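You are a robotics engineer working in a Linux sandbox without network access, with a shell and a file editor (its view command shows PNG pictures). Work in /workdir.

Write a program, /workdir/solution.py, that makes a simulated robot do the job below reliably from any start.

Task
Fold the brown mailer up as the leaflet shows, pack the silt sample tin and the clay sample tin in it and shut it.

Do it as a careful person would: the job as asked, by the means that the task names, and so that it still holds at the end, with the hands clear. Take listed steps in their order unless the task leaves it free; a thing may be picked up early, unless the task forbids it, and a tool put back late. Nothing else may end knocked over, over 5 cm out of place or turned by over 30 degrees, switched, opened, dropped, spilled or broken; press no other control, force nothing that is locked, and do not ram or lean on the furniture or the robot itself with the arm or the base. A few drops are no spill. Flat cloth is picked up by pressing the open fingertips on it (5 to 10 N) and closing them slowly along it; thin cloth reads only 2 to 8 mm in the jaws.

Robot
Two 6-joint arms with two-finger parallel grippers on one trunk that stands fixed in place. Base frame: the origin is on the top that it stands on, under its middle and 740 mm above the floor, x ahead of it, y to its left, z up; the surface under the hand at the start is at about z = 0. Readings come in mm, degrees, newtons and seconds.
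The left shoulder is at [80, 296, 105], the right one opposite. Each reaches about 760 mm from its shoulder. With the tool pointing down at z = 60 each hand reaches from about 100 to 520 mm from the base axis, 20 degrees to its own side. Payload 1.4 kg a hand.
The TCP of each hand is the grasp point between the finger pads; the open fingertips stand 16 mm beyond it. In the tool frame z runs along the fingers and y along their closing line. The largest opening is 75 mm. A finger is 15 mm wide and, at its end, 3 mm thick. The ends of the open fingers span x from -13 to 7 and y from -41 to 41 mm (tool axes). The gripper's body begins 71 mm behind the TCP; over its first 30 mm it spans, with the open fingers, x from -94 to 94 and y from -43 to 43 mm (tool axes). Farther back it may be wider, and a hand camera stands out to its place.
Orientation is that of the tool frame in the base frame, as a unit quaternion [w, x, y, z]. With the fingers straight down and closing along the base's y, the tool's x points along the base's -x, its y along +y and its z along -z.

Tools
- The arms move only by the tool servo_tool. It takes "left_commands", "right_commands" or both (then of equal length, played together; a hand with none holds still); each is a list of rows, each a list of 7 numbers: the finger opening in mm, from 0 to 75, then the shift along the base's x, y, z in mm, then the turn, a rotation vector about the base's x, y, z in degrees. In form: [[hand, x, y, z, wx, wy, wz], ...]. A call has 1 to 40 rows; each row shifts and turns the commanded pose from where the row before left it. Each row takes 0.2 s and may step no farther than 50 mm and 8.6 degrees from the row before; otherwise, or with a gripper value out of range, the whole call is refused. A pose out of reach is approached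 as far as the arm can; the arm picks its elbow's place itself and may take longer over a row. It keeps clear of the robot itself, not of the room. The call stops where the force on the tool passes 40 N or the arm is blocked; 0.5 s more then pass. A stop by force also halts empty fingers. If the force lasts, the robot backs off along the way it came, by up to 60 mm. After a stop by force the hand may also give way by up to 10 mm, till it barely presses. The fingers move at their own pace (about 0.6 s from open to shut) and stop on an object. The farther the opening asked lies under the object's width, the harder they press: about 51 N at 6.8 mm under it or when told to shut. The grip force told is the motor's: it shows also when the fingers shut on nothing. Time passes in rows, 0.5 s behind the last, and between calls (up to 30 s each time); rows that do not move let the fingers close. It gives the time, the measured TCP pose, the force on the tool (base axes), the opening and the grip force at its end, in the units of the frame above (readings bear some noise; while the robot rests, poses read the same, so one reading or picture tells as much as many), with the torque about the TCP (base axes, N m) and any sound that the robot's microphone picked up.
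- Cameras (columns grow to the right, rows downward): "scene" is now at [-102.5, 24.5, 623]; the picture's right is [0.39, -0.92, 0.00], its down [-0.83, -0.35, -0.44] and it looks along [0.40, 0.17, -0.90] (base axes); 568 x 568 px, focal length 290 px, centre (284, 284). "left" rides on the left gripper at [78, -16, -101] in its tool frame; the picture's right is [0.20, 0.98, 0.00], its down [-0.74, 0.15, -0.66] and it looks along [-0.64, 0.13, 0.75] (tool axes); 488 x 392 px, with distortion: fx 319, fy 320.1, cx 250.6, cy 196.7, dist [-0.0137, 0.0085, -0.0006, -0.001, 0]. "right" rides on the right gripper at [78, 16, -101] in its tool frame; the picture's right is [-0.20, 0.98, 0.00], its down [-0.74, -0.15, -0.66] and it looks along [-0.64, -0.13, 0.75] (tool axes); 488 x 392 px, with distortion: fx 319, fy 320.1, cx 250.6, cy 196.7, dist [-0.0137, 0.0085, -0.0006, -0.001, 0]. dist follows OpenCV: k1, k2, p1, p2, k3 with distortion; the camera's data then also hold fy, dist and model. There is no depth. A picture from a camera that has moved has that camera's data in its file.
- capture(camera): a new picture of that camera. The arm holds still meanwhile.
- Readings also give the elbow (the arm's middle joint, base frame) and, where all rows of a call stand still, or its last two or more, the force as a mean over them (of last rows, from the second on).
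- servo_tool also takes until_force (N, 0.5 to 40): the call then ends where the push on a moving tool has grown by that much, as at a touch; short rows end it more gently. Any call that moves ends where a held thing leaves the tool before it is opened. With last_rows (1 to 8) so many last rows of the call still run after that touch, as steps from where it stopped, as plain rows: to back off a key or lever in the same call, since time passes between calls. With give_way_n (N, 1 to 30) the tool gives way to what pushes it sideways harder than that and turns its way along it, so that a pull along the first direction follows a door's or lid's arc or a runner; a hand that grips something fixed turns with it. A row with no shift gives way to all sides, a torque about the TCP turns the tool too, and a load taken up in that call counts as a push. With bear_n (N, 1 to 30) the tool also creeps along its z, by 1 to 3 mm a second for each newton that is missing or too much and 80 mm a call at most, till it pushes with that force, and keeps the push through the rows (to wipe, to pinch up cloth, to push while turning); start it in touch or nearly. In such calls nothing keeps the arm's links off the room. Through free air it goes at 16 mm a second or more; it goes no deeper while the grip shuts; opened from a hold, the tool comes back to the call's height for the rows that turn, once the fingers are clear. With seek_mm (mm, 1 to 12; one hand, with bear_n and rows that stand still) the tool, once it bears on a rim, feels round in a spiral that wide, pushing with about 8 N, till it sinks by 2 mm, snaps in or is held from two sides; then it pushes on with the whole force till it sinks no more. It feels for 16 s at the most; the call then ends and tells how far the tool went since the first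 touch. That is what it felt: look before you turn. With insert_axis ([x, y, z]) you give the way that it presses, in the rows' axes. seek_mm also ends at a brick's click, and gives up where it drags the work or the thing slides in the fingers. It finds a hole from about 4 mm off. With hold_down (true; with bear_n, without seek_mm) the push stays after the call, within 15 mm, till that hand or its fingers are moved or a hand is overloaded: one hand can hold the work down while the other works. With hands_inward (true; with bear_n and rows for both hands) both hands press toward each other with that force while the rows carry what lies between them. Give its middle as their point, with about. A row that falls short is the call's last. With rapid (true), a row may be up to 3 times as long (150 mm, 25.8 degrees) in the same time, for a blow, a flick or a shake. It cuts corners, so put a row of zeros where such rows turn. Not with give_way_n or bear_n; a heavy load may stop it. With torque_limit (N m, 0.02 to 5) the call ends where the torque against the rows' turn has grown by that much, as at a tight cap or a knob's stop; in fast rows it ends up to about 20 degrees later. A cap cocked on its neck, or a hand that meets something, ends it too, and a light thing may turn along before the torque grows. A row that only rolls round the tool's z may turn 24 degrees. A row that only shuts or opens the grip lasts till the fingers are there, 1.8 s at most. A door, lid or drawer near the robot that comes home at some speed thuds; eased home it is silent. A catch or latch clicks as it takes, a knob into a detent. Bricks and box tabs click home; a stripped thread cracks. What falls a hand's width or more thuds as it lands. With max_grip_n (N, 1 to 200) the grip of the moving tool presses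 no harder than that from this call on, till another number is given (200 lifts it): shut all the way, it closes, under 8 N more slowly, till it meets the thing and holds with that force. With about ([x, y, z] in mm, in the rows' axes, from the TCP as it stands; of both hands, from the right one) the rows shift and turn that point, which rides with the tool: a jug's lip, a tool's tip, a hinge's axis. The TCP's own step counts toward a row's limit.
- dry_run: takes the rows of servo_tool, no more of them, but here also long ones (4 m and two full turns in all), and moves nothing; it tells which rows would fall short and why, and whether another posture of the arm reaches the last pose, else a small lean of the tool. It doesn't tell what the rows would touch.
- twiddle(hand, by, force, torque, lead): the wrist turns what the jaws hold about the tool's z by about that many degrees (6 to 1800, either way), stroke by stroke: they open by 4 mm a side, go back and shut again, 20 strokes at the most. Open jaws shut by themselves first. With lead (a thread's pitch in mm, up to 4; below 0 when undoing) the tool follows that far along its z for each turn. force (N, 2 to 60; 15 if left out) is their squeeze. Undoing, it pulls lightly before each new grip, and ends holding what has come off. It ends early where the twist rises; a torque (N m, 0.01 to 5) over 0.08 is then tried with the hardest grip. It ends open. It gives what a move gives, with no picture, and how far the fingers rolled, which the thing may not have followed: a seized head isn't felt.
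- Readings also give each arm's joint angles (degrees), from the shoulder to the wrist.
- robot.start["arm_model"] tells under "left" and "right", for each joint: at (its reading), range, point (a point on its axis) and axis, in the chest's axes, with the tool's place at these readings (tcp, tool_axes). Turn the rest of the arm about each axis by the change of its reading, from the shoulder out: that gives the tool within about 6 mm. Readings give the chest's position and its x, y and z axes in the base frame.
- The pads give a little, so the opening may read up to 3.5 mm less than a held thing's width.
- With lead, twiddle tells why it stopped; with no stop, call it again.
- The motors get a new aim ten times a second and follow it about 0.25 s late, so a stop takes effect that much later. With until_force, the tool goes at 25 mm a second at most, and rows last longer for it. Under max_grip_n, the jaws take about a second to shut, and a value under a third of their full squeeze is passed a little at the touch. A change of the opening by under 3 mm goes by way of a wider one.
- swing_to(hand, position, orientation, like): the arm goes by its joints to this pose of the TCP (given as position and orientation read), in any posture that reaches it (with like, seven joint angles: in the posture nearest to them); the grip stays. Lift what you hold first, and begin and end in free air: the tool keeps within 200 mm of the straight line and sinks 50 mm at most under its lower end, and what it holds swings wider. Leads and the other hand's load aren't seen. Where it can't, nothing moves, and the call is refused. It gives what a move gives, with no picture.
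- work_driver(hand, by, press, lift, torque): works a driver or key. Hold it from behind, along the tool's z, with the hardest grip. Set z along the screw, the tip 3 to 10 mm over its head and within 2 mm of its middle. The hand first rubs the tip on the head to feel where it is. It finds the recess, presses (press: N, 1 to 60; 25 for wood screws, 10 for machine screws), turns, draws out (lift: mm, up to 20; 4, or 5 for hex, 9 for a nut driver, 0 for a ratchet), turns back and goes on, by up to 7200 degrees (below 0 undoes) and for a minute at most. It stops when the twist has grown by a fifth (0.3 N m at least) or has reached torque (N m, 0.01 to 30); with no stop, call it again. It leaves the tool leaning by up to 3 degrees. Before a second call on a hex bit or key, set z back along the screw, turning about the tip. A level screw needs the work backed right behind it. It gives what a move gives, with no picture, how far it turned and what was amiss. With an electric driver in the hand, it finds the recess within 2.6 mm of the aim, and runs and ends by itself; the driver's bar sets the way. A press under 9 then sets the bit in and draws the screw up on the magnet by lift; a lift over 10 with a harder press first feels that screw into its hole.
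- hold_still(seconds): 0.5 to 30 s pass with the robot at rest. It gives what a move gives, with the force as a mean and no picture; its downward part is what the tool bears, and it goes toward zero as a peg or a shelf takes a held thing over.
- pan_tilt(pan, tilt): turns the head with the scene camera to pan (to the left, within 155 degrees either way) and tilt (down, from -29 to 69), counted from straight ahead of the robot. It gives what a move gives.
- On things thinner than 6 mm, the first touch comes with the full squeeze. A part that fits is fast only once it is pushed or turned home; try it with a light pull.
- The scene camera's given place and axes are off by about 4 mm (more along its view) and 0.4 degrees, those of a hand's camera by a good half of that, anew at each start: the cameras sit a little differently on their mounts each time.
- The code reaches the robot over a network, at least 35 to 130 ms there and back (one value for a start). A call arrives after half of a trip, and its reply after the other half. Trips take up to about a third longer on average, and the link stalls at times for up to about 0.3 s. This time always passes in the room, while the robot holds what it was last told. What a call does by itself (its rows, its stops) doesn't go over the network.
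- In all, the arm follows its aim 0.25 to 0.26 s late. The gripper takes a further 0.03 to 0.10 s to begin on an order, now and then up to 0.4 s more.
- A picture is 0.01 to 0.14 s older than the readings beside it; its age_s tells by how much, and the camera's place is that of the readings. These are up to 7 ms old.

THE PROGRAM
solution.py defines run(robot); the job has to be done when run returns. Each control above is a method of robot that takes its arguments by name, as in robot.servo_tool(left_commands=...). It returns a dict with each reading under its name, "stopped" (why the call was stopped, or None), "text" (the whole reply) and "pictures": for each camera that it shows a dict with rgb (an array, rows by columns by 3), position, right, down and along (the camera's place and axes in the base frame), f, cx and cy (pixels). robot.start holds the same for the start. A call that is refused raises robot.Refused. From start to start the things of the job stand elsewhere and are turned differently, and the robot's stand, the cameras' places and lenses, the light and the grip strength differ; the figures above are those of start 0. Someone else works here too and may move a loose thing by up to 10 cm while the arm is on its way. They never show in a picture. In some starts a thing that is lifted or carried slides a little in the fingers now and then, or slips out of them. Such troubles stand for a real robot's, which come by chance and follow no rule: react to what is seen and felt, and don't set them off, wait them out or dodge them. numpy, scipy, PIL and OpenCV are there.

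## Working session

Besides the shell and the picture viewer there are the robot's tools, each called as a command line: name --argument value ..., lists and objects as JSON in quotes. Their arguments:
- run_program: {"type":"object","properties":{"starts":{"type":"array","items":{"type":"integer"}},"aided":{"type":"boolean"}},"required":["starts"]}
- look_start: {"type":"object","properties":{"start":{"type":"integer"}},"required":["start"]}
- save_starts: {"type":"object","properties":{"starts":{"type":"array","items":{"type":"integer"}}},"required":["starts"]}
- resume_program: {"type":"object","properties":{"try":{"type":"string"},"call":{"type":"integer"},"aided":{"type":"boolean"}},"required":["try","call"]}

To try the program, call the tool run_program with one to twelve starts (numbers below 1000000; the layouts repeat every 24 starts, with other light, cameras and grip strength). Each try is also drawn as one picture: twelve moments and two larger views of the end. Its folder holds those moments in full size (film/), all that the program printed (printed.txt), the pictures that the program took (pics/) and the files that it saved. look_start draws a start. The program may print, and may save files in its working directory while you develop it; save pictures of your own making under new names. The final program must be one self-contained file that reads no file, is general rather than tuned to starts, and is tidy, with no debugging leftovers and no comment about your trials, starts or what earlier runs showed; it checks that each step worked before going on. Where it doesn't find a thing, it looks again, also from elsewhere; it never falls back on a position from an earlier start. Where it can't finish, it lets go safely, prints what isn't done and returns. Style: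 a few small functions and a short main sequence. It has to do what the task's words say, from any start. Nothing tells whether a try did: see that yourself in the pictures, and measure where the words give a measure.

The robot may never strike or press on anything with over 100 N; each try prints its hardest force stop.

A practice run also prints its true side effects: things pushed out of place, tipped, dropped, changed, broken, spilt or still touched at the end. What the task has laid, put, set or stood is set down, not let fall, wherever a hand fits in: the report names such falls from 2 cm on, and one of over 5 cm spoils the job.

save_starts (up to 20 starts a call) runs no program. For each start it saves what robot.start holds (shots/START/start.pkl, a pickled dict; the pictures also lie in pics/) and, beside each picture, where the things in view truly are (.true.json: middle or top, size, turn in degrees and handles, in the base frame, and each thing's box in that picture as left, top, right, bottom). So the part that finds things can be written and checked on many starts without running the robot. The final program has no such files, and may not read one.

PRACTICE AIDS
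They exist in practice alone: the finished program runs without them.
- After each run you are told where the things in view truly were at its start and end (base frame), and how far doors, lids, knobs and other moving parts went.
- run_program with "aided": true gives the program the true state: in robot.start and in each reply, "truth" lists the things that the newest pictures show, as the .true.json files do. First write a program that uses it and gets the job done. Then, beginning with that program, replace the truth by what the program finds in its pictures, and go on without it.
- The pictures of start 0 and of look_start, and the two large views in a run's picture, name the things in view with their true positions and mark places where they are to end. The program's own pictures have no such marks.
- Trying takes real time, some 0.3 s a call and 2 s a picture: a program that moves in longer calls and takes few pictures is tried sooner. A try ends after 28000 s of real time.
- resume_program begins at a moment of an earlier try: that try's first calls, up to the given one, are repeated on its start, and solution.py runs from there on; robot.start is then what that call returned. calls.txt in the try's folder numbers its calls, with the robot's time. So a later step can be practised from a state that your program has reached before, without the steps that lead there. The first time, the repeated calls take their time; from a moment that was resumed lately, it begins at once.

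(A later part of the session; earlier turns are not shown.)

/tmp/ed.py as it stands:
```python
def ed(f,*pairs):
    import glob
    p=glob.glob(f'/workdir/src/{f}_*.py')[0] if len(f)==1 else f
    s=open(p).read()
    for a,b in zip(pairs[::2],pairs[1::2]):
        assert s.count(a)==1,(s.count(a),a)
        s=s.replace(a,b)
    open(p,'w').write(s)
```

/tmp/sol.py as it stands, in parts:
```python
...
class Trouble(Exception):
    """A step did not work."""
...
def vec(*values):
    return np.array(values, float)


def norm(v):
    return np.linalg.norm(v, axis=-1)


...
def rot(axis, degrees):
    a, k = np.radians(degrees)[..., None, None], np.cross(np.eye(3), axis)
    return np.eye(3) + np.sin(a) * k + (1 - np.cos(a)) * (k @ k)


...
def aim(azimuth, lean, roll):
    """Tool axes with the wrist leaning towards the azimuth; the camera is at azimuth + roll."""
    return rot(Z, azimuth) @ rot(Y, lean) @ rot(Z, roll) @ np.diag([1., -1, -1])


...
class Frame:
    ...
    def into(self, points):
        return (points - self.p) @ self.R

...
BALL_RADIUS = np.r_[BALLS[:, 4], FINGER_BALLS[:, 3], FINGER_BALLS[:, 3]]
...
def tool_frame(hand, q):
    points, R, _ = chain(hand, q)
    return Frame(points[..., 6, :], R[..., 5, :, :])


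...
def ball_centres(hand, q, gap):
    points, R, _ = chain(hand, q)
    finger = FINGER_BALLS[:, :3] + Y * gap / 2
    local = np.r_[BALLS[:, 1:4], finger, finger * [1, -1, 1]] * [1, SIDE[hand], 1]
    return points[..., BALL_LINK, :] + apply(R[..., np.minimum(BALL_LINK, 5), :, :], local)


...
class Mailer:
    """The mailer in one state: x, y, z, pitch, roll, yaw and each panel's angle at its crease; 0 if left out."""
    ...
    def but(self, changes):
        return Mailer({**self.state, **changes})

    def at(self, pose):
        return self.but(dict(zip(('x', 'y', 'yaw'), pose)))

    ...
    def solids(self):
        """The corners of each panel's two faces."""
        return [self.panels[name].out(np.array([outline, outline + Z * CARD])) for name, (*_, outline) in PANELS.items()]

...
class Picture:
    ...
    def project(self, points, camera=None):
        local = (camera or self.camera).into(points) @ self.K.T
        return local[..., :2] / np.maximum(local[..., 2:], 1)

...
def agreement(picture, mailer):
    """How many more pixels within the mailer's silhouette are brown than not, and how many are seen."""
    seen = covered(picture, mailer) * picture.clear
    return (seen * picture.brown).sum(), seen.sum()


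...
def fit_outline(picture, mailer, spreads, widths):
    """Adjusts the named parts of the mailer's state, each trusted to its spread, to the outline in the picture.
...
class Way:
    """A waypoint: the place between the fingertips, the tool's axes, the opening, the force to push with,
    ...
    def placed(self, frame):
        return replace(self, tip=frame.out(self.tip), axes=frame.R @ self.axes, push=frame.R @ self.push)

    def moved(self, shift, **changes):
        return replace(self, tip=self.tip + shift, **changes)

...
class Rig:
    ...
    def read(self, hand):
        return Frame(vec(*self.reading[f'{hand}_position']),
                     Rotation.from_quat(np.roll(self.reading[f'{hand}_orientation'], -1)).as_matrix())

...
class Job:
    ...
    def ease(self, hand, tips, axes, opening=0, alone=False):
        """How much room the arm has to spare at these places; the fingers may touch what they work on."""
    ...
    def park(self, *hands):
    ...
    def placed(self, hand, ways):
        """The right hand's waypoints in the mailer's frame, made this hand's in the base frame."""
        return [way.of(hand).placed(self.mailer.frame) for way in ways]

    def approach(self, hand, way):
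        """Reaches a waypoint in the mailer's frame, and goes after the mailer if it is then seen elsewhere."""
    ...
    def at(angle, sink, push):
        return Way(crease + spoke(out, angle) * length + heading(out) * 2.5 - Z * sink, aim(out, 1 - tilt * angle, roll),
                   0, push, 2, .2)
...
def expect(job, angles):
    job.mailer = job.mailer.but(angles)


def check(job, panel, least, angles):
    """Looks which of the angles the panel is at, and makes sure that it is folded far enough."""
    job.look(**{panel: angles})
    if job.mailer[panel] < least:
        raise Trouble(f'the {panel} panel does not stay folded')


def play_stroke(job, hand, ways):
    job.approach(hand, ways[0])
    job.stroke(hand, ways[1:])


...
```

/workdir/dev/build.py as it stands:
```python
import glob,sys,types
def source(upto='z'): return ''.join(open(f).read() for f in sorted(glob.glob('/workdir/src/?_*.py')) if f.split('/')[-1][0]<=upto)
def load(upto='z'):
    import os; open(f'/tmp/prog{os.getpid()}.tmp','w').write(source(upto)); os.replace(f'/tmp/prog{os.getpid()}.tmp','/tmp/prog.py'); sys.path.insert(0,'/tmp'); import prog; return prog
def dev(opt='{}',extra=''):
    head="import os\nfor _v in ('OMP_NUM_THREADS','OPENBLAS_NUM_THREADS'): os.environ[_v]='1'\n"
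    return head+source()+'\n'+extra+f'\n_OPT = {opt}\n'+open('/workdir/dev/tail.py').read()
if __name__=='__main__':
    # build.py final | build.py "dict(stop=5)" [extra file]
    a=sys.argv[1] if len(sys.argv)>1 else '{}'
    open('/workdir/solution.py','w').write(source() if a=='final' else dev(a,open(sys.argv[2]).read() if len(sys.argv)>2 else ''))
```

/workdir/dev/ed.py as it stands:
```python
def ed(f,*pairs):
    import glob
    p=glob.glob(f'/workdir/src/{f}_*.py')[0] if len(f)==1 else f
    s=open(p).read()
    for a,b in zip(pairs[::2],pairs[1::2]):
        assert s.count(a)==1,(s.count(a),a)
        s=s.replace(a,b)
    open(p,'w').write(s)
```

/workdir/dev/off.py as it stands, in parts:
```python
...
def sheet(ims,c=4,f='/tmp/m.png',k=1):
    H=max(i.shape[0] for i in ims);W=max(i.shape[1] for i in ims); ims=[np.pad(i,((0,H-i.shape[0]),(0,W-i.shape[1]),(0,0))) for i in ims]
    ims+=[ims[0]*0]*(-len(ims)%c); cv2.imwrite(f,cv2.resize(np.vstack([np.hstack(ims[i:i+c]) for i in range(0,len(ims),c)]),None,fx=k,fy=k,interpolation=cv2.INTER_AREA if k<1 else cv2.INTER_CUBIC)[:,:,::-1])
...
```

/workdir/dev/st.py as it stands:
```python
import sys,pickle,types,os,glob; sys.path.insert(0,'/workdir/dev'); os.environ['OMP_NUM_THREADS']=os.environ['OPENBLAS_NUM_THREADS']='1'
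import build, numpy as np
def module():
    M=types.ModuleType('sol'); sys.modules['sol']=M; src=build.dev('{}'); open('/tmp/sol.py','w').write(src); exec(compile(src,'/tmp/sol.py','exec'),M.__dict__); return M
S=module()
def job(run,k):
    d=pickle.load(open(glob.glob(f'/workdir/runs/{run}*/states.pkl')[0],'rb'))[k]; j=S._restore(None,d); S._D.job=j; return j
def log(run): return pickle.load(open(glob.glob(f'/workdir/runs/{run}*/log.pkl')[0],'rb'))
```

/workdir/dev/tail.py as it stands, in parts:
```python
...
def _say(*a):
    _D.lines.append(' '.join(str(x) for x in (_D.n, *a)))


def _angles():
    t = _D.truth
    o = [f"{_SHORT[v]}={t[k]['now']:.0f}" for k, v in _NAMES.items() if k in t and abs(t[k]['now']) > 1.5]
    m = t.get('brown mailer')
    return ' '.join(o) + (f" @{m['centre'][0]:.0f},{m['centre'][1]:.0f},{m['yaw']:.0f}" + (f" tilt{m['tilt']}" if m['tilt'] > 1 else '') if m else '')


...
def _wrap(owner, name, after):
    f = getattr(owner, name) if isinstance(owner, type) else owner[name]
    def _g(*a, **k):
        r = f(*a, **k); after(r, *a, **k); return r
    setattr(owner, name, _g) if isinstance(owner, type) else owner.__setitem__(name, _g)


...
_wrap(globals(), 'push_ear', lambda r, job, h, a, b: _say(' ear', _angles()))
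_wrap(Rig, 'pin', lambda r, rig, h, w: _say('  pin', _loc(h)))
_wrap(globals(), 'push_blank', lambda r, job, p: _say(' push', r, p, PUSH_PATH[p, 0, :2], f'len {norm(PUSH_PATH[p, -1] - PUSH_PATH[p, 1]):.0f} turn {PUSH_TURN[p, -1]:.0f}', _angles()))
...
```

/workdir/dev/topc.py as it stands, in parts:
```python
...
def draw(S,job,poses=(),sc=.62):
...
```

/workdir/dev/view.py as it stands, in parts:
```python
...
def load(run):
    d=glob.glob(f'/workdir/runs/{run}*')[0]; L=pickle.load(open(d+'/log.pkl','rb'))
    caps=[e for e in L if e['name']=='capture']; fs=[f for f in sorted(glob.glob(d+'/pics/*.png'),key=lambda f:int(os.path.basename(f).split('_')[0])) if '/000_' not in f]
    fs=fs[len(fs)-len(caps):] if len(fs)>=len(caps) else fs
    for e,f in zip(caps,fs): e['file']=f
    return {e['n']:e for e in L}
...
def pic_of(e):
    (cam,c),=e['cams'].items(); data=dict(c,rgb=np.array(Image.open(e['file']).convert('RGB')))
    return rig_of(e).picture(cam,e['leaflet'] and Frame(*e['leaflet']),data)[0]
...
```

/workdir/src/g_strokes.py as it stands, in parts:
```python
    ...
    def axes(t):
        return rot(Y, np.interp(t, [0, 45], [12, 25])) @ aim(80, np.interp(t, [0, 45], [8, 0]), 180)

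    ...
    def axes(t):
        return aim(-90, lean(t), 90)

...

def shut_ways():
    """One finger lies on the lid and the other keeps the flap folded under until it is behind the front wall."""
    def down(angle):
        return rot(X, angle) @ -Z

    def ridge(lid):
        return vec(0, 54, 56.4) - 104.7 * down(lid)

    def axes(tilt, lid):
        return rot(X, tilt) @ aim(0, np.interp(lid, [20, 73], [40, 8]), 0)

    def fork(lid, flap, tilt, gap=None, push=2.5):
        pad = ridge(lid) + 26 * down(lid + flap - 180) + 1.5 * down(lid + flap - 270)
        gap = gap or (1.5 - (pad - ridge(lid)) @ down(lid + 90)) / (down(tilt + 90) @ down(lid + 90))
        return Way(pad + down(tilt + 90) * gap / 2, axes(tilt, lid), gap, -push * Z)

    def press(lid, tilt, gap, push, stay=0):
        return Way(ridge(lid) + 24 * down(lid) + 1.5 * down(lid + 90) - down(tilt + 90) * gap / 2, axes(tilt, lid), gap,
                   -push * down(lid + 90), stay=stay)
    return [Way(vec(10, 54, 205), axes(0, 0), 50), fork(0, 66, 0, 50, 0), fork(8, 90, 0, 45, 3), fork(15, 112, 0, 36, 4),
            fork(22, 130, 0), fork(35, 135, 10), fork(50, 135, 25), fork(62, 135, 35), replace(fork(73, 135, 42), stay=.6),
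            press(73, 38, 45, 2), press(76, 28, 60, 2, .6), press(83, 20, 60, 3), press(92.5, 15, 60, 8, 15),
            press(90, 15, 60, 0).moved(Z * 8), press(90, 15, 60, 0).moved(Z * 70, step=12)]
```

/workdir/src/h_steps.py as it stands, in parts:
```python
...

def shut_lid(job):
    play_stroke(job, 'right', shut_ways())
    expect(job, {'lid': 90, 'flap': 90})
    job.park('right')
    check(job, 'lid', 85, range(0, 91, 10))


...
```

```bash
cd /workdir/dev; python3 - <<'E'
from ed import ed
s=open('/workdir/src/g_strokes.py').read()
old=s[s.index('def shut_ways():'):]
new='''LID_VIEW = Way(vec(187, 0, 150), aim(0, 20, 0), 75)


def down(angle):
    """The direction back along the lid, or the flap, when it has turned by the angle from upright."""
    return rot(X, angle) @ -Z


def on_lid(lid, pad, tilt, gap, push, stay=0):
    """The front finger is at the pad, counted from the flap's crease, and the other behind it; the tool tilts to the front."""
    return Way(vec(0, 54, 56.4) - 104.7 * down(lid) + pad + down(tilt + 90) * gap / 2,
               rot(X, tilt) @ aim(0, np.interp(lid, [20, 73], [40, 8]), 0), gap, push, stay=stay)


def pressing(lid, tilt, gap, push, stay=0):
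    """The rear finger presses on the lid."""
    return on_lid(lid, 24 * down(lid) + 1.5 * down(lid + 90) - down(tilt + 90) * gap, tilt, gap, -push * down(lid + 90), stay)


def tuck_ways(lid, flap):
    """From these angles on, one finger lies on the lid and the other keeps the flap folded under until it is well
    behind the front wall."""
    def fork(lid, flap, radius, gap, push, stay=0):
        pad = radius * down(lid + flap - 180) + 1.5 * down(lid + flap - 270)
        return on_lid(lid, pad, np.interp(lid, [22, 73, 79], [0, 42, 39]), gap, -push * Z, stay)
    lids = np.linspace(lid, 22 + .68 * lid, 4)
    ways = [fork(*key) for key in zip(lids, np.linspace(flap, 130, 4), (31, 29, 27, 26), (56, 47, 36, 24), (0, 3, 4, 2.5))]
    ways += [fork(t, 135, 26, 24, 2.5) for t in (35, 50, 62, 73) if t > lids[-1] + 2]
    return [ways[0].moved(Z * 35), *ways, fork(79, 135, 22, 24, 2.5, .6),
            pressing(79, 27, 28, 2, .4), pressing(79, 18, 40, 2, .4), pressing(81, 15, 60, 3, .4)]


LID_HOME = [pressing(92.5, 15, 60, 8, 20), pressing(90, 15, 60, 0).moved(Z * 8), pressing(90, 15, 60, 0).moved(Z * 70, step=12)]


'''
ed('g', old, new)
ed('h', '''def shut_lid(job):
    play_stroke(job, 'right', shut_ways())
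    expect(job, {'lid': 90, 'flap': 90})
    job.park('right')
    check(job, 'lid', 85, range(0, 91, 10))
''', '''def read_lid(job):
    """Looks from the side at which angles the lid and its flap stand."""
    job.approach('right', LID_VIEW)
    picture = job.picture('right')
    tried = [job.mailer.but({'back': 90, 'lid': lid, 'flap': flap}) for lid in range(-10, 91, 5) for flap in range(15, 91, 15)]
    mailer = max(tried, key=lambda m: agreement(picture, m)[0])
    mailer = fit_outline(picture, mailer, {'x': 3, 'y': 3, 'z': 3, 'yaw': 2, 'lid': 4, 'flap': 8}, (12, 8, 5, 3))[0]
    expect(job, {name: mailer[name] for name in ('back', 'lid', 'flap')})
    return mailer['lid'], mailer['flap']


def shut_lid(job):
    for least in (87, 88, 84):
        lid, flap = read_lid(job)
        if lid > least:
            return job.park('right')
        play_stroke(job, 'right', (tuck_ways(lid, flap) if lid < 68 else LID_HOME[-1:]) + LID_HOME)
        expect(job, {'lid': 90, 'flap': 90})
    raise Trouble('the lid does not stay shut')
''')
ed('/workdir/dev/tail.py', "_wrap(Rig, 'pin',", "_wrap(globals(), 'read_lid', lambda r, job: _say(' read_lid', vec(*r), _angles()))\n_wrap(Rig, 'pin',")
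E
cat > tt.py <<'E'
from st import *
from PIL import Image, ImageDraw
j=job('091_start100',16); j.mailer=j.mailer.but({'back':90})
for l,f in ((0,66),(35,78),(54,40)):
    ways=S.tuck_ways(l,f)+S.LID_HOME+[S.LID_VIEW]
    print(l,f)
    for w in ways:
        p=j.placed('right',[w])[0]
        y=w.axes[:,1]*w.gap/2
        print(' ',w.tip,w.gap,(w.tip+y)[1:],(w.tip-y)[1:],j.ease('right',p.tip[None],p.axes[None],w.gap,alone=True))
E
python3 tt.py
```

```text
0 66
  [  0.   54.3 210.1] 56 [ 26.3 210.1] [ 82.3 210.1] [68.7]
  [  0.   54.3 175.1] 56 [ 26.3 175.1] [ 82.3 175.1] [95.8]
  [  0.   35.1 159.4] 47 [ 11.6 159.4] [ 58.6 159.4] [84.9]
  [  0.   22.1 144.1] 36 [  4.1 144.1] [ 40.1 144.1] [75.8]
  [  0.   13.2 131.2] 24 [  1.2 131.2] [ 25.2 131.2] [72.]
  [  0.   -0.3 119. ] 24 [-12.  116.8] [ 11.5 121.3] [59.7]
  [  0.  -14.4 102.4] 24 [-25.4  97.7] [ -3.4 107.1] [68.5]
  [  0.  -22.2  86.8] 24 [-32.3  80.3] [-12.1  93.3] [85.1]
  [  0.  -26.3  71.4] 24 [-35.2  63.4] [-17.4  79.4] [46.6]
  [  0.  -28.4  64.9] 24 [-37.7  57.3] [-19.1  72.4] [52.1]
  [  0.  -37.4  66.9] 28 [-49.9  60.6] [-24.9  73.3] [75.]
  [  0.  -44.   67.1] 40 [-63.   60.9] [-24.9  73.3] [82.]
  [  0.  -54.4  62.7] 60 [-83.4  55. ] [-25.5  70.5] [64.4]
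  [  0.  -55.7  46.6] 60 [-84.6  38.8] [-26.7  54.4] [58.4]
  [  0.  -55.7  58.1] 60 [-84.7  50.4] [-26.7  65.9] [61.6]
  [  0.  -55.7 120.1] 60 [-84.7 112.4] [-26.7 127.9] [61.1]
  [187.   0. 150.] 75 [-37.5 150. ] [ 37.5 150. ] [7.5]
35 78
  [  0.   -7.7 171.6] 56 [-35.2 166.4] [ 19.9 176.8] [61.8]
  [  0.   -7.7 136.6] 56 [-35.2 131.4] [ 19.9 141.8] [56.9]
  [  0.  -10.4 124.7] 47 [-33.2 119.2] [ 12.4 130.3] [56.4]
  [  0.  -11.9 115.3] 36 [-29.2 110.2] [  5.3 120.5] [58.3]
  [  0.  -13.2 107.6] 24 [-24.5 103.6] [ -1.9 111.6] [62.1]
  [  0.  -14.4 102.4] 24 [-25.4  97.7] [ -3.4 107.1] [68.5]
  [  0.  -22.2  86.8] 24 [-32.3  80.3] [-12.1  93.3] [85.1]
  [  0.  -26.3  71.4] 24 [-35.2  63.4] [-17.4  79.4] [46.6]
  [  0.  -28.4  64.9] 24 [-37.7  57.3] [-19.1  72.4] [52.1]
  [  0.  -37.4  66.9] 28 [-49.9  60.6] [-24.9  73.3] [75.]
  [  0.  -44.   67.1] 40 [-63.   60.9] [-24.9  73.3] [82.]
  [  0.  -54.4  62.7] 60 [-83.4  55. ] [-25.5  70.5] [64.4]
  [  0.  -55.7  46.6] 60 [-84.6  38.8] [-26.7  54.4] [58.4]
  [  0.  -55.7  58.1] 60 [-84.7  50.4] [-26.7  65.9] [61.6]
  [  0.  -55.7 120.1] 60 [-84.7 112.4] [-26.7 127.9] [61.1]
  [187.   0. 150.] 75 [-37.5 150. ] [ 37.5 150. ] [7.5]
54 40
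  [  0.  -36.6 164.7] 56 [-61.7 152.3] [-11.6 177.1] [77.4]
  [  0.  -36.6 129.7] 56 [-61.7 117.3] [-11.6 142.1] [74.2]
  [  0.  -36.  110.8] 47 [-56.8  99.9] [-15.2 121.8] [78.4]
  [  0.  -30.1  97.6] 36 [-45.8  88.9] [-14.3 106.3] [83.6]
  [  0.  -22.7  90.9] 24 [-33.   84.8] [-12.3  96.9] [85.4]
  [  0.  -22.2  86.8] 24 [-32.3  80.3] [-12.1  93.3] [85.1]
  [  0.  -26.3  71.4] 24 [-35.2  63.4] [-17.4  79.4] [46.6]
  [  0.  -28.4  64.9] 24 [-37.7  57.3] [-19.1  72.4] [52.1]
  [  0.  -37.4  66.9] 28 [-49.9  60.6] [-24.9  73.3] [75.]
  [  0.  -44.   67.1] 40 [-63.   60.9] [-24.9  73.3] [82.]
  [  0.  -54.4  62.7] 60 [-83.4  55. ] [-25.5  70.5] [64.4]
  [  0.  -55.7  46.6] 60 [-84.6  38.8] [-26.7  54.4] [58.4]
  [  0.  -55.7  58.1] 60 [-84.7  50.4] [-26.7  65.9] [61.6]
  [  0.  -55.7 120.1] 60 [-84.7 112.4] [-26.7 127.9] [61.1]
  [187.   0. 150.] 75 [-37.5 150. ] [ 37.5 150. ] [7.5]
```

```bash
cd /workdir/dev; cat > tt.py <<'E'
from st import *
from itertools import product
j=job('091_start100',16); m0=j.mailer.but({'back':90}); res=[]
lens=j.rig.lenses['right']; mount=j.rig.mounts['right']
for u,v,z,az,lean,roll in product((130,150,170,190),(-20,0,20),(130,150,170),(-15,0,15),(10,20,30),(-15,0,15)):
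    w=S.Way(S.vec(u,v,z),S.aim(az,lean,roll),75); e=[]
    tool=S.Frame(w.tip-w.axes@S.TIP,w.axes); cam=tool@mount
    pts=np.concatenate([np.concatenate(S.Mailer({**m0.state,'x':0,'y':0,'yaw':0,'lid':l,'flap':f}).solids(),1).reshape(-1,3) for l,f in ((0,66),(54,30))])
    px=lens.project(pts,cam); inside=(np.abs(px/[488,392]-.5)<.47).all()
    if not inside: continue
    for pose in ((215,-45,-94),(190,-45,-94),(215,-70,-94),(240,-20,-90)):
        j.mailer=m0.at(pose); p=j.placed('right',[w])[0]; e.append(j.ease('right',p.tip[None],p.axes[None],75)[0])
    res.append((min(e),u,v,z,az,lean,roll,cam.p.round(),px.min(0).round(),px.max(0).round()))
res.sort(key=lambda r:-r[0])
for r in res[:25]: print(*r)
E
python3 tt.py
```

```text
43.443718411890245 150 20 130 -15 30 15 [271.  -9. 190.] [218.  19.] [429. 299.]
38.41467632862961 150 20 130 -15 20 15 [260.  -6. 211.] [216.  53.] [432. 338.]
36.509346327706595 130 20 130 -15 20 15 [240.  -6. 211.] [205.  28.] [441. 335.]
35.37464884811847 130 20 130 0 20 0 [241.   3. 211.] [203.  24.] [432. 331.]
33.912533258223334 130 20 130 0 20 15 [242.  24. 211.] [176.  45.] [393. 335.]
33.910073533661034 150 0 130 -15 20 0 [253. -45. 211.] [213.  32.] [439. 330.]
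33.20776560517402 130 0 130 0 20 0 [241. -17. 211.] [173.  31.] [398. 334.]
31.145971206865056 170 20 130 -15 30 15 [291.  -9. 190.] [227.  41.] [420. 300.]
30.255429750067023 170 20 130 -15 20 15 [280.  -6. 211.] [225.  74.] [424. 340.]
29.817850016693555 130 -20 130 0 20 -15 [234. -56. 214.] [164.  25.] [402. 331.]
28.861243056352947 150 20 130 0 20 -15 [254. -16. 214.] [220.  21.] [466. 322.]
28.561880060302634 130 0 130 -15 10 15 [224. -21. 229.] [166.  65.] [408. 377.]
28.27453374568846 130 -20 130 -15 10 0 [217. -61. 229.] [174.  55.] [421. 373.]
28.029100654811145 130 0 130 0 20 15 [242.   4. 211.] [137.  43.] [362. 334.]
27.77560694594706 130 20 130 0 10 0 [225.   3. 229.] [205.  59.] [441. 374.]
27.469678414942493 150 20 130 0 20 0 [261.   3. 211.] [211.  49.] [423. 334.]
27.232576941049402 130 0 130 -15 10 0 [217. -41. 229.] [204.  42.] [449. 370.]
27.171463188201272 170 0 130 -15 20 0 [273. -45. 211.] [225.  53.] [438. 331.]
27.15845199677166 130 -20 130 -15 10 15 [224. -41. 229.] [131.  70.] [373. 377.]
27.036300955622153 130 0 130 0 10 -15 [218. -36. 231.] [199.  43.] [445. 369.]
26.730298877239534 130 20 130 0 10 15 [227.  24. 229.] [171.  77.] [397. 376.]
26.68866460192409 170 0 130 -15 30 0 [285. -48. 191.] [217.  17.] [431. 290.]
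26.637466085560924 130 20 130 -15 10 15 [224.  -1. 229.] [203.  60.] [445. 376.]
26.252945646068653 150 0 130 -15 10 0 [237. -41. 229.] [218.  65.] [449. 374.]
26.088669350962277 150 20 150 -15 20 15 [260.  -6. 231.] [218.  36.] [424. 314.]
```

```bash
cd /workdir/dev; python3 - <<'E'
from ed import ed
ed('g', "LID_VIEW = Way(vec(187, 0, 150), aim(0, 20, 0), 75)", "LID_VIEW = Way(vec(150, 0, 130), aim(-15, 20, 0), 75)")
E
python3 build.py "dict(tries=1,resume='091_start100 091_start117 091_start103')"
```

```text
(no output)
```

resume_program --try "091_start100" --call 696 --aided true

```text
start 100: the program ran to its end; ended at 1433 s after 41 calls; force stops 0; side effects: none; picture: runs/093_start100/film.png
truly, at the start (base frame, mm): brown mailer middle [158.0, 119.0, 2.0], turned 103.0 degrees; silt sample tin middle [8.0, -101.0, 12.0], turned -104.0 degrees; brown mailer inside top [154.0, 119.0, 3.0], turned 103.0 degrees; clay sample tin middle [16.0, 486.0, 12.0], turned 4.0 degrees; brown mailer right front ear middle [212.0, 243.0, 2.0], turned to -0.0 degrees (shut 90.0, open 0.0); brown mailer front wall middle [237.0, 138.0, 2.0], turned to 0.0 degrees (shut 90.0, open 0.0); brown mailer right outer wall middle [132.0, 232.0, 2.0], turned to -0.0 degrees (shut 90.0, open 0.0); brown mailer right wall top middle [125.0, 262.0, 2.0], turned to 0.0 degrees (shut 90.0, open 0.0); brown mailer right inner wall middle [118.0, 292.0, 2.0], turned to 0.0 degrees (shut 90.0, open 0.0); brown mailer left front ear middle [261.0, 32.0, 2.0], turned to -0.0 degrees (shut 90.0, open 0.0); brown mailer left inner wall middle [198.0, -53.0, 2.0], turned to 0.0 degrees (shut 90.0, open 0.0); brown mailer left wall top middle [191.0,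 -24.0, 2.0], turned to 0.0 degrees (shut 90.0, open 0.0); brown mailer right back ear middle [56.0, 207.0, 2.0], turned to 0.0 degrees (shut 90.0, open 0.0); brown mailer left outer wall middle [184.0, 6.0, 2.0], turned to -0.0 degrees (shut 90.0, open 0.0); brown mailer back wall middle [79.0, 101.0, 2.0], turned to -0.0 degrees (shut 90.0, open 0.0); brown mailer left back ear middle [105.0, -4.0, 2.0], turned to 0.0 degrees (shut 90.0, open 0.0)
truly, at the end (base frame, mm): brown mailer right wall top middle [209.0, -128.0, 57.0], turned to 79.9 degrees (shut 90.0, open 0.0); brown mailer right inner wall middle [210.0, -125.0, 31.0], turned to 99.2 degrees (shut 90.0, open 0.0); brown mailer lid middle [218.0, -43.0, 58.0], turned to 88.7 degrees (shut 90.0, open 0.0); brown mailer left wall top middle [221.0, 42.0, 57.0], turned to 79.3 degrees (shut 90.0, open 0.0); brown mailer left outer wall middle [222.0, 45.0, 29.0], turned to 89.6 degrees (shut 90.0, open 0.0); brown mailer left inner wall middle [221.0, 38.0, 31.0], turned to 99.8 degrees (shut 90.0, open 0.0); brown mailer tuck flap middle [165.0, -40.0, 36.0], turned to 90.5 degrees (shut 90.0, open 0.0); brown mailer front wall middle [161.0, -39.0, 29.0], turned to 89.0 degrees (shut 90.0, open 0.0)
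truly, parts that move: brown mailer right front ear turns from 90 (shut) to 0 (open) degrees: -0 at the start, -0 to -0 on the way, -0 at the end; brown mailer front wall turns from 90 (shut) to 0 (open) degrees: 0 at the start, 0 to 90.6 on the way, 89 at the end; brown mailer right outer wall turns from 90 (shut) to 0 (open) degrees: -0 at the start, -0 to 89.6 on the way, 89.6 at the end; brown mailer right wall top turns from 90 (shut) to 0 (open) degrees: 0 at the start, 0 to 79.9 on the way, 79.9 at the end; brown mailer right inner wall turns from 90 (shut) to 0 (open) degrees: 0 at the start, 0 to 99.2 on the way, 99.2 at the end; brown mailer left front ear turns from 90 (shut) to 0 (open) degrees: -0 at the start, -0 to 89.5 on the way, 89.5 at the end; brown mailer left inner wall turns from 90 (shut) to 0 (open) degrees: 0 at the start, 0 to 99.8 on the way, 99.8 at the end; brown mailer left wall top turns from 90 (shut) to 0 (open) degrees: 0 at the start, 0 to 79.3 on the way, 79.3 at the end
resumed 091_start100 16 0.49
trouble 16 730 Trouble('the lid does not stay shut') ['shut_lid:2015'] front=89 back=89 lid=89 flap=90 lfea=90 lbea=89 lwi=97 lwa=90 lri=79 lli=100 rfea=90 rbea=89 rwi=96 rwa=90 rri=80 rli=99 @215,-43,-94
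FAILED 16 Trouble(Trouble('the lid does not stay shut')) ['persist:2062'] front=89 back=89 lid=89 flap=90 lfea=90 lbea=89 lwi=97 lwa=90 lri=79 lli=100 rfea=90 rbea=89 rwi=96 rwa=90 rri=80 rli=99 @215,-43,-94
```

```bash
cd /workdir; F='s/lfea=.. lbea=.. //; s/lwa=.. lri=.. lli=[0-9]* rfea=.. rbea=.. //; s/rwa=.. rri=.. rli=[0-9]* //'; cut -c1-260 runs/093_start100/trace.txt | sed "$F"; cd dev;  cat > tt.py <<'E'
from view import *
L=load('093_start100'); ims=[]; ims2=[]
for n in [n for n in L if L[n]['name']=='capture' and 'right' in L[n]['cams']]:
    e=L[n]; pic=pic_of(e); m=Mailer(e['mailer']); ims.append(np.array(Image.open(e['file']).convert('RGB')))
    ims2.append(draw(pic,None,Mailer(L[n+1]['mailer'])))
sheet(ims+ims2,len(ims))
E
python3 tt.py
```

```text
696 == 16 shutting the lid
699   look 0.98 err [-4.6  0.2  0.1] back 85  approach<read_lid<shut_lid<persist
700  read_lid [ 2.2 60. ] front=91 back=91 flap=65 lwi=97 rwi=96 @220,-42,-93
703   look 0.96 err [-3.9  0.1  0.1] back 90  approach<play_stroke<shut_lid<persist
704    ! stroke<play_stroke<shut_lid<persist ['stopped in row 33 (right hand): the held thing left the tool; the commanded pose is now the measured one']
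707  stroke play_stroke<shut_lid<persist r [ -0.2 -56.3 117.9] F[ 0.2 -0.3  0.9] g60.1 front=89 back=91 lid=90 flap=89 lwi=97 rwi=96 @214,-43,-94
710   look 0.95 err [-4.6 -0.2  0.3] back 90  approach<read_lid<shut_lid<persist
713   look 0.96 err [-4.4 -0.1  0.3] back 90  approach<read_lid<shut_lid<persist
714  read_lid [74.2 90. ] front=89 back=91 lid=90 flap=89 lwi=97 rwi=96 @214,-43,-94
717   look 0.74 err [-2.3 -0.9 -0.7] back 90  approach<play_stroke<shut_lid<persist
720  stroke play_stroke<shut_lid<persist r [ -1.2 -58.6 117.6] F[-0.6  0.1  2. ] g60.1 front=89 back=91 lid=88 flap=92 lwi=97 rwi=96 @214,-43,-94
723   look 0.95 err [-3.5 -0.2  0.5] back 90  approach<read_lid<shut_lid<persist
724  read_lid [83.6 90. ] front=89 back=91 lid=88 flap=92 lwi=97 rwi=96 @215,-43,-94
727   look 0.87 err [-3.8 -0.1  0. ] back 90  approach<play_stroke<shut_lid<persist
730  stroke play_stroke<shut_lid<persist r [ -1.8 -58.8 116.6] F[-0.3 -0.3  1. ] g60.1 front=89 back=89 lid=89 flap=90 lwi=97 rwi=96 @215,-43,-94
730 TROUBLE Trouble('the lid does not stay shut') ['shut_lid:2015'] front=89 back=89 lid=89 flap=90 lwi=97 rwi=96 @215,-43,-94
736   look 0.92 err [-4.  -0.4  0.6] back 90  withdraw<persist
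736 FAILED Trouble(Trouble('the lid does not stay shut')) ['persist:2062']
```

View /tmp/m.png

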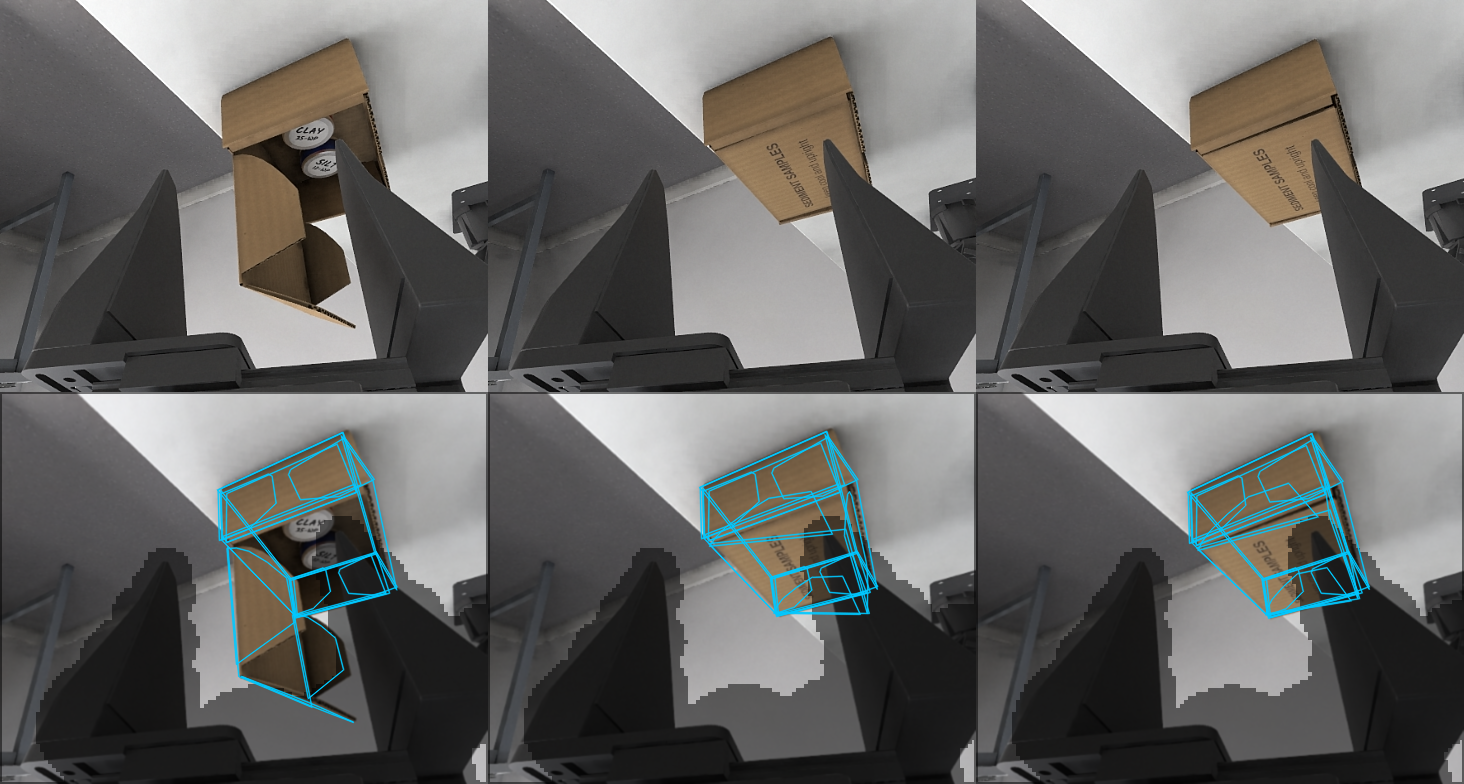

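```bash
cd /workdir/dev; cat > tt.py <<'E'
from st import *
from itertools import product
j=job('091_start100',16); m0=j.mailer.but({'back':90}); res=[]
lens=j.rig.lenses['right']; mount=j.rig.mounts['right']
pts=np.concatenate([np.concatenate(S.Mailer({**m0.state,'x':0,'y':0,'yaw':0,'lid':l,'flap':f}).solids(),1).reshape(-1,3) for l,f in ((0,66),(54,30))])
low=pts[pts[:,2]<62]
q=j.rig.q('right'); t=S.tool_frame('right',q); B=t.into(S.ball_centres('right',q,75)[S.BALL_LINK==6]); Rr=S.BALL_RADIUS[S.BALL_LINK==6]*1.1+4
eye=mount.p; off=B-eye; ap=S.norm(off)>Rr+15; off=off[ap]; Rr=Rr[ap]
def hidden(P,tool):
    r=tool.into(P)-eye; r/=S.norm(r)[:,None]; return (r@off.T>np.sqrt(S.norm(off)**2-Rr**2)).any(1)
for u,v,z,az,lean,roll in product((110,140,170,200),(-60,-30,0,30,60),(100,130,160),(-45,-30,-15,0,15,30),(30,40,50,60,70,80),range(-180,180,30)):
    w=S.Way(S.vec(u,v,z),S.aim(az,lean,roll),75); e=[]
    tool=S.Frame(w.tip-w.axes@S.TIP,w.axes); cam=tool@mount
    if abs(cam.p[1]+20)>70 or cam.p[2]<140: continue
    px=lens.project(pts,cam)
    if not (np.abs(px/[488,392]-.5)<.47).all() or hidden(low,tool).any(): continue
    h=hidden(pts,tool).mean()
    if h>.1: continue
    for pose in ((215,-45,-94),(190,-45,-94),(215,-70,-94),(240,-20,-90)):
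        j.mailer=m0.at(pose); p=j.placed('right',[w])[0]; e.append(j.ease('right',p.tip[None],p.axes[None],75)[0])
        if e[-1]<5: break
    res.append((round(min(e)),round(h,2),u,v,z,az,lean,roll,cam.p.round(),px.min(0).round(),px.max(0).round()))
res.sort(key=lambda r:-r[0]); print(len(res))
for r in res[:25]: print(*r)
E
time python3 tt.py
```

```text
58
15 0.06 140 -30 130 0 30 0 [263. -47. 191.] [132.  17.] [343. 300.]
12 0.06 140 30 130 15 30 0 [263.  46. 191.] [190.  26.] [388. 299.]
4 0.05 170 -30 130 0 40 0 [302. -47. 169.] [138.  12.] [334. 270.]
4 0.04 170 0 160 -15 30 30 [294.  -9. 222.] [171.  25.] [352. 271.]
2 0.05 170 -30 160 0 30 0 [293. -47. 221.] [152.  20.] [332. 271.]
1 0.05 140 0 130 -15 30 30 [264.  -9. 192.] [147.  21.] [363. 299.]
-1 0.06 170 -60 160 0 30 0 [293. -77. 221.] [118.  29.] [299. 274.]
-2 0.06 170 -30 130 0 30 0 [293. -47. 191.] [152.  49.] [339. 300.]
-3 0.09 110 -60 160 30 30 -60 [215. -86. 247.] [83. 43.] [348. 315.]
-5 0.03 170 30 130 15 40 0 [302.  48. 169.] [182.  19.] [364. 266.]
-8 0.06 170 -30 160 -15 30 30 [294. -39. 222.] [130.  20.] [315. 266.]
-10 0.02 170 30 160 15 30 0 [293.  46. 221.] [192.  29.] [361. 270.]
-10 0.08 200 -30 100 -45 80 120 [329. -54. 143.] [95. 54.] [323. 236.]
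-10 0.06 200 -30 160 -15 30 30 [324. -39. 222.] [142.  48.] [308. 270.]
-11 0.05 140 -60 160 15 30 -30 [257. -83. 230.] [93. 23.] [325. 286.]
-20 0.06 170 30 130 30 40 -30 [298.  43. 180.] [158.  15.] [378. 272.]
-23 0.08 170 -30 160 15 40 -60 [278. -78. 232.] [159.  21.] [397. 254.]
-23 0.02 200 30 130 15 40 0 [332.  48. 169.] [186.  43.] [349. 265.]
-24 0.03 200 -30 160 0 30 0 [323. -47. 221.] [167.  48.] [330. 273.]
-25 0.03 170 0 160 30 30 -30 [289.   8. 230.] [141.  35.] [344. 287.]
-26 0.02 200 30 160 15 30 0 [323.  46. 221.] [195.  55.] [348. 273.]
-27 0.05 200 -30 130 -15 40 30 [332. -41. 170.] [141.  36.] [312. 258.]
-28 0.1 170 -60 100 -45 50 90 [293. -76. 161.] [26. 14.] [310. 258.]
-29 0.04 200 -30 130 0 40 0 [332. -47. 169.] [156.  38.] [331. 268.]
-32 0.03 200 -30 100 15 70 -90 [318. -77. 155.] [184.  18.] [428. 207.]
real	0m3.367s
user	0m3.306s
sys	0m0.056s
```

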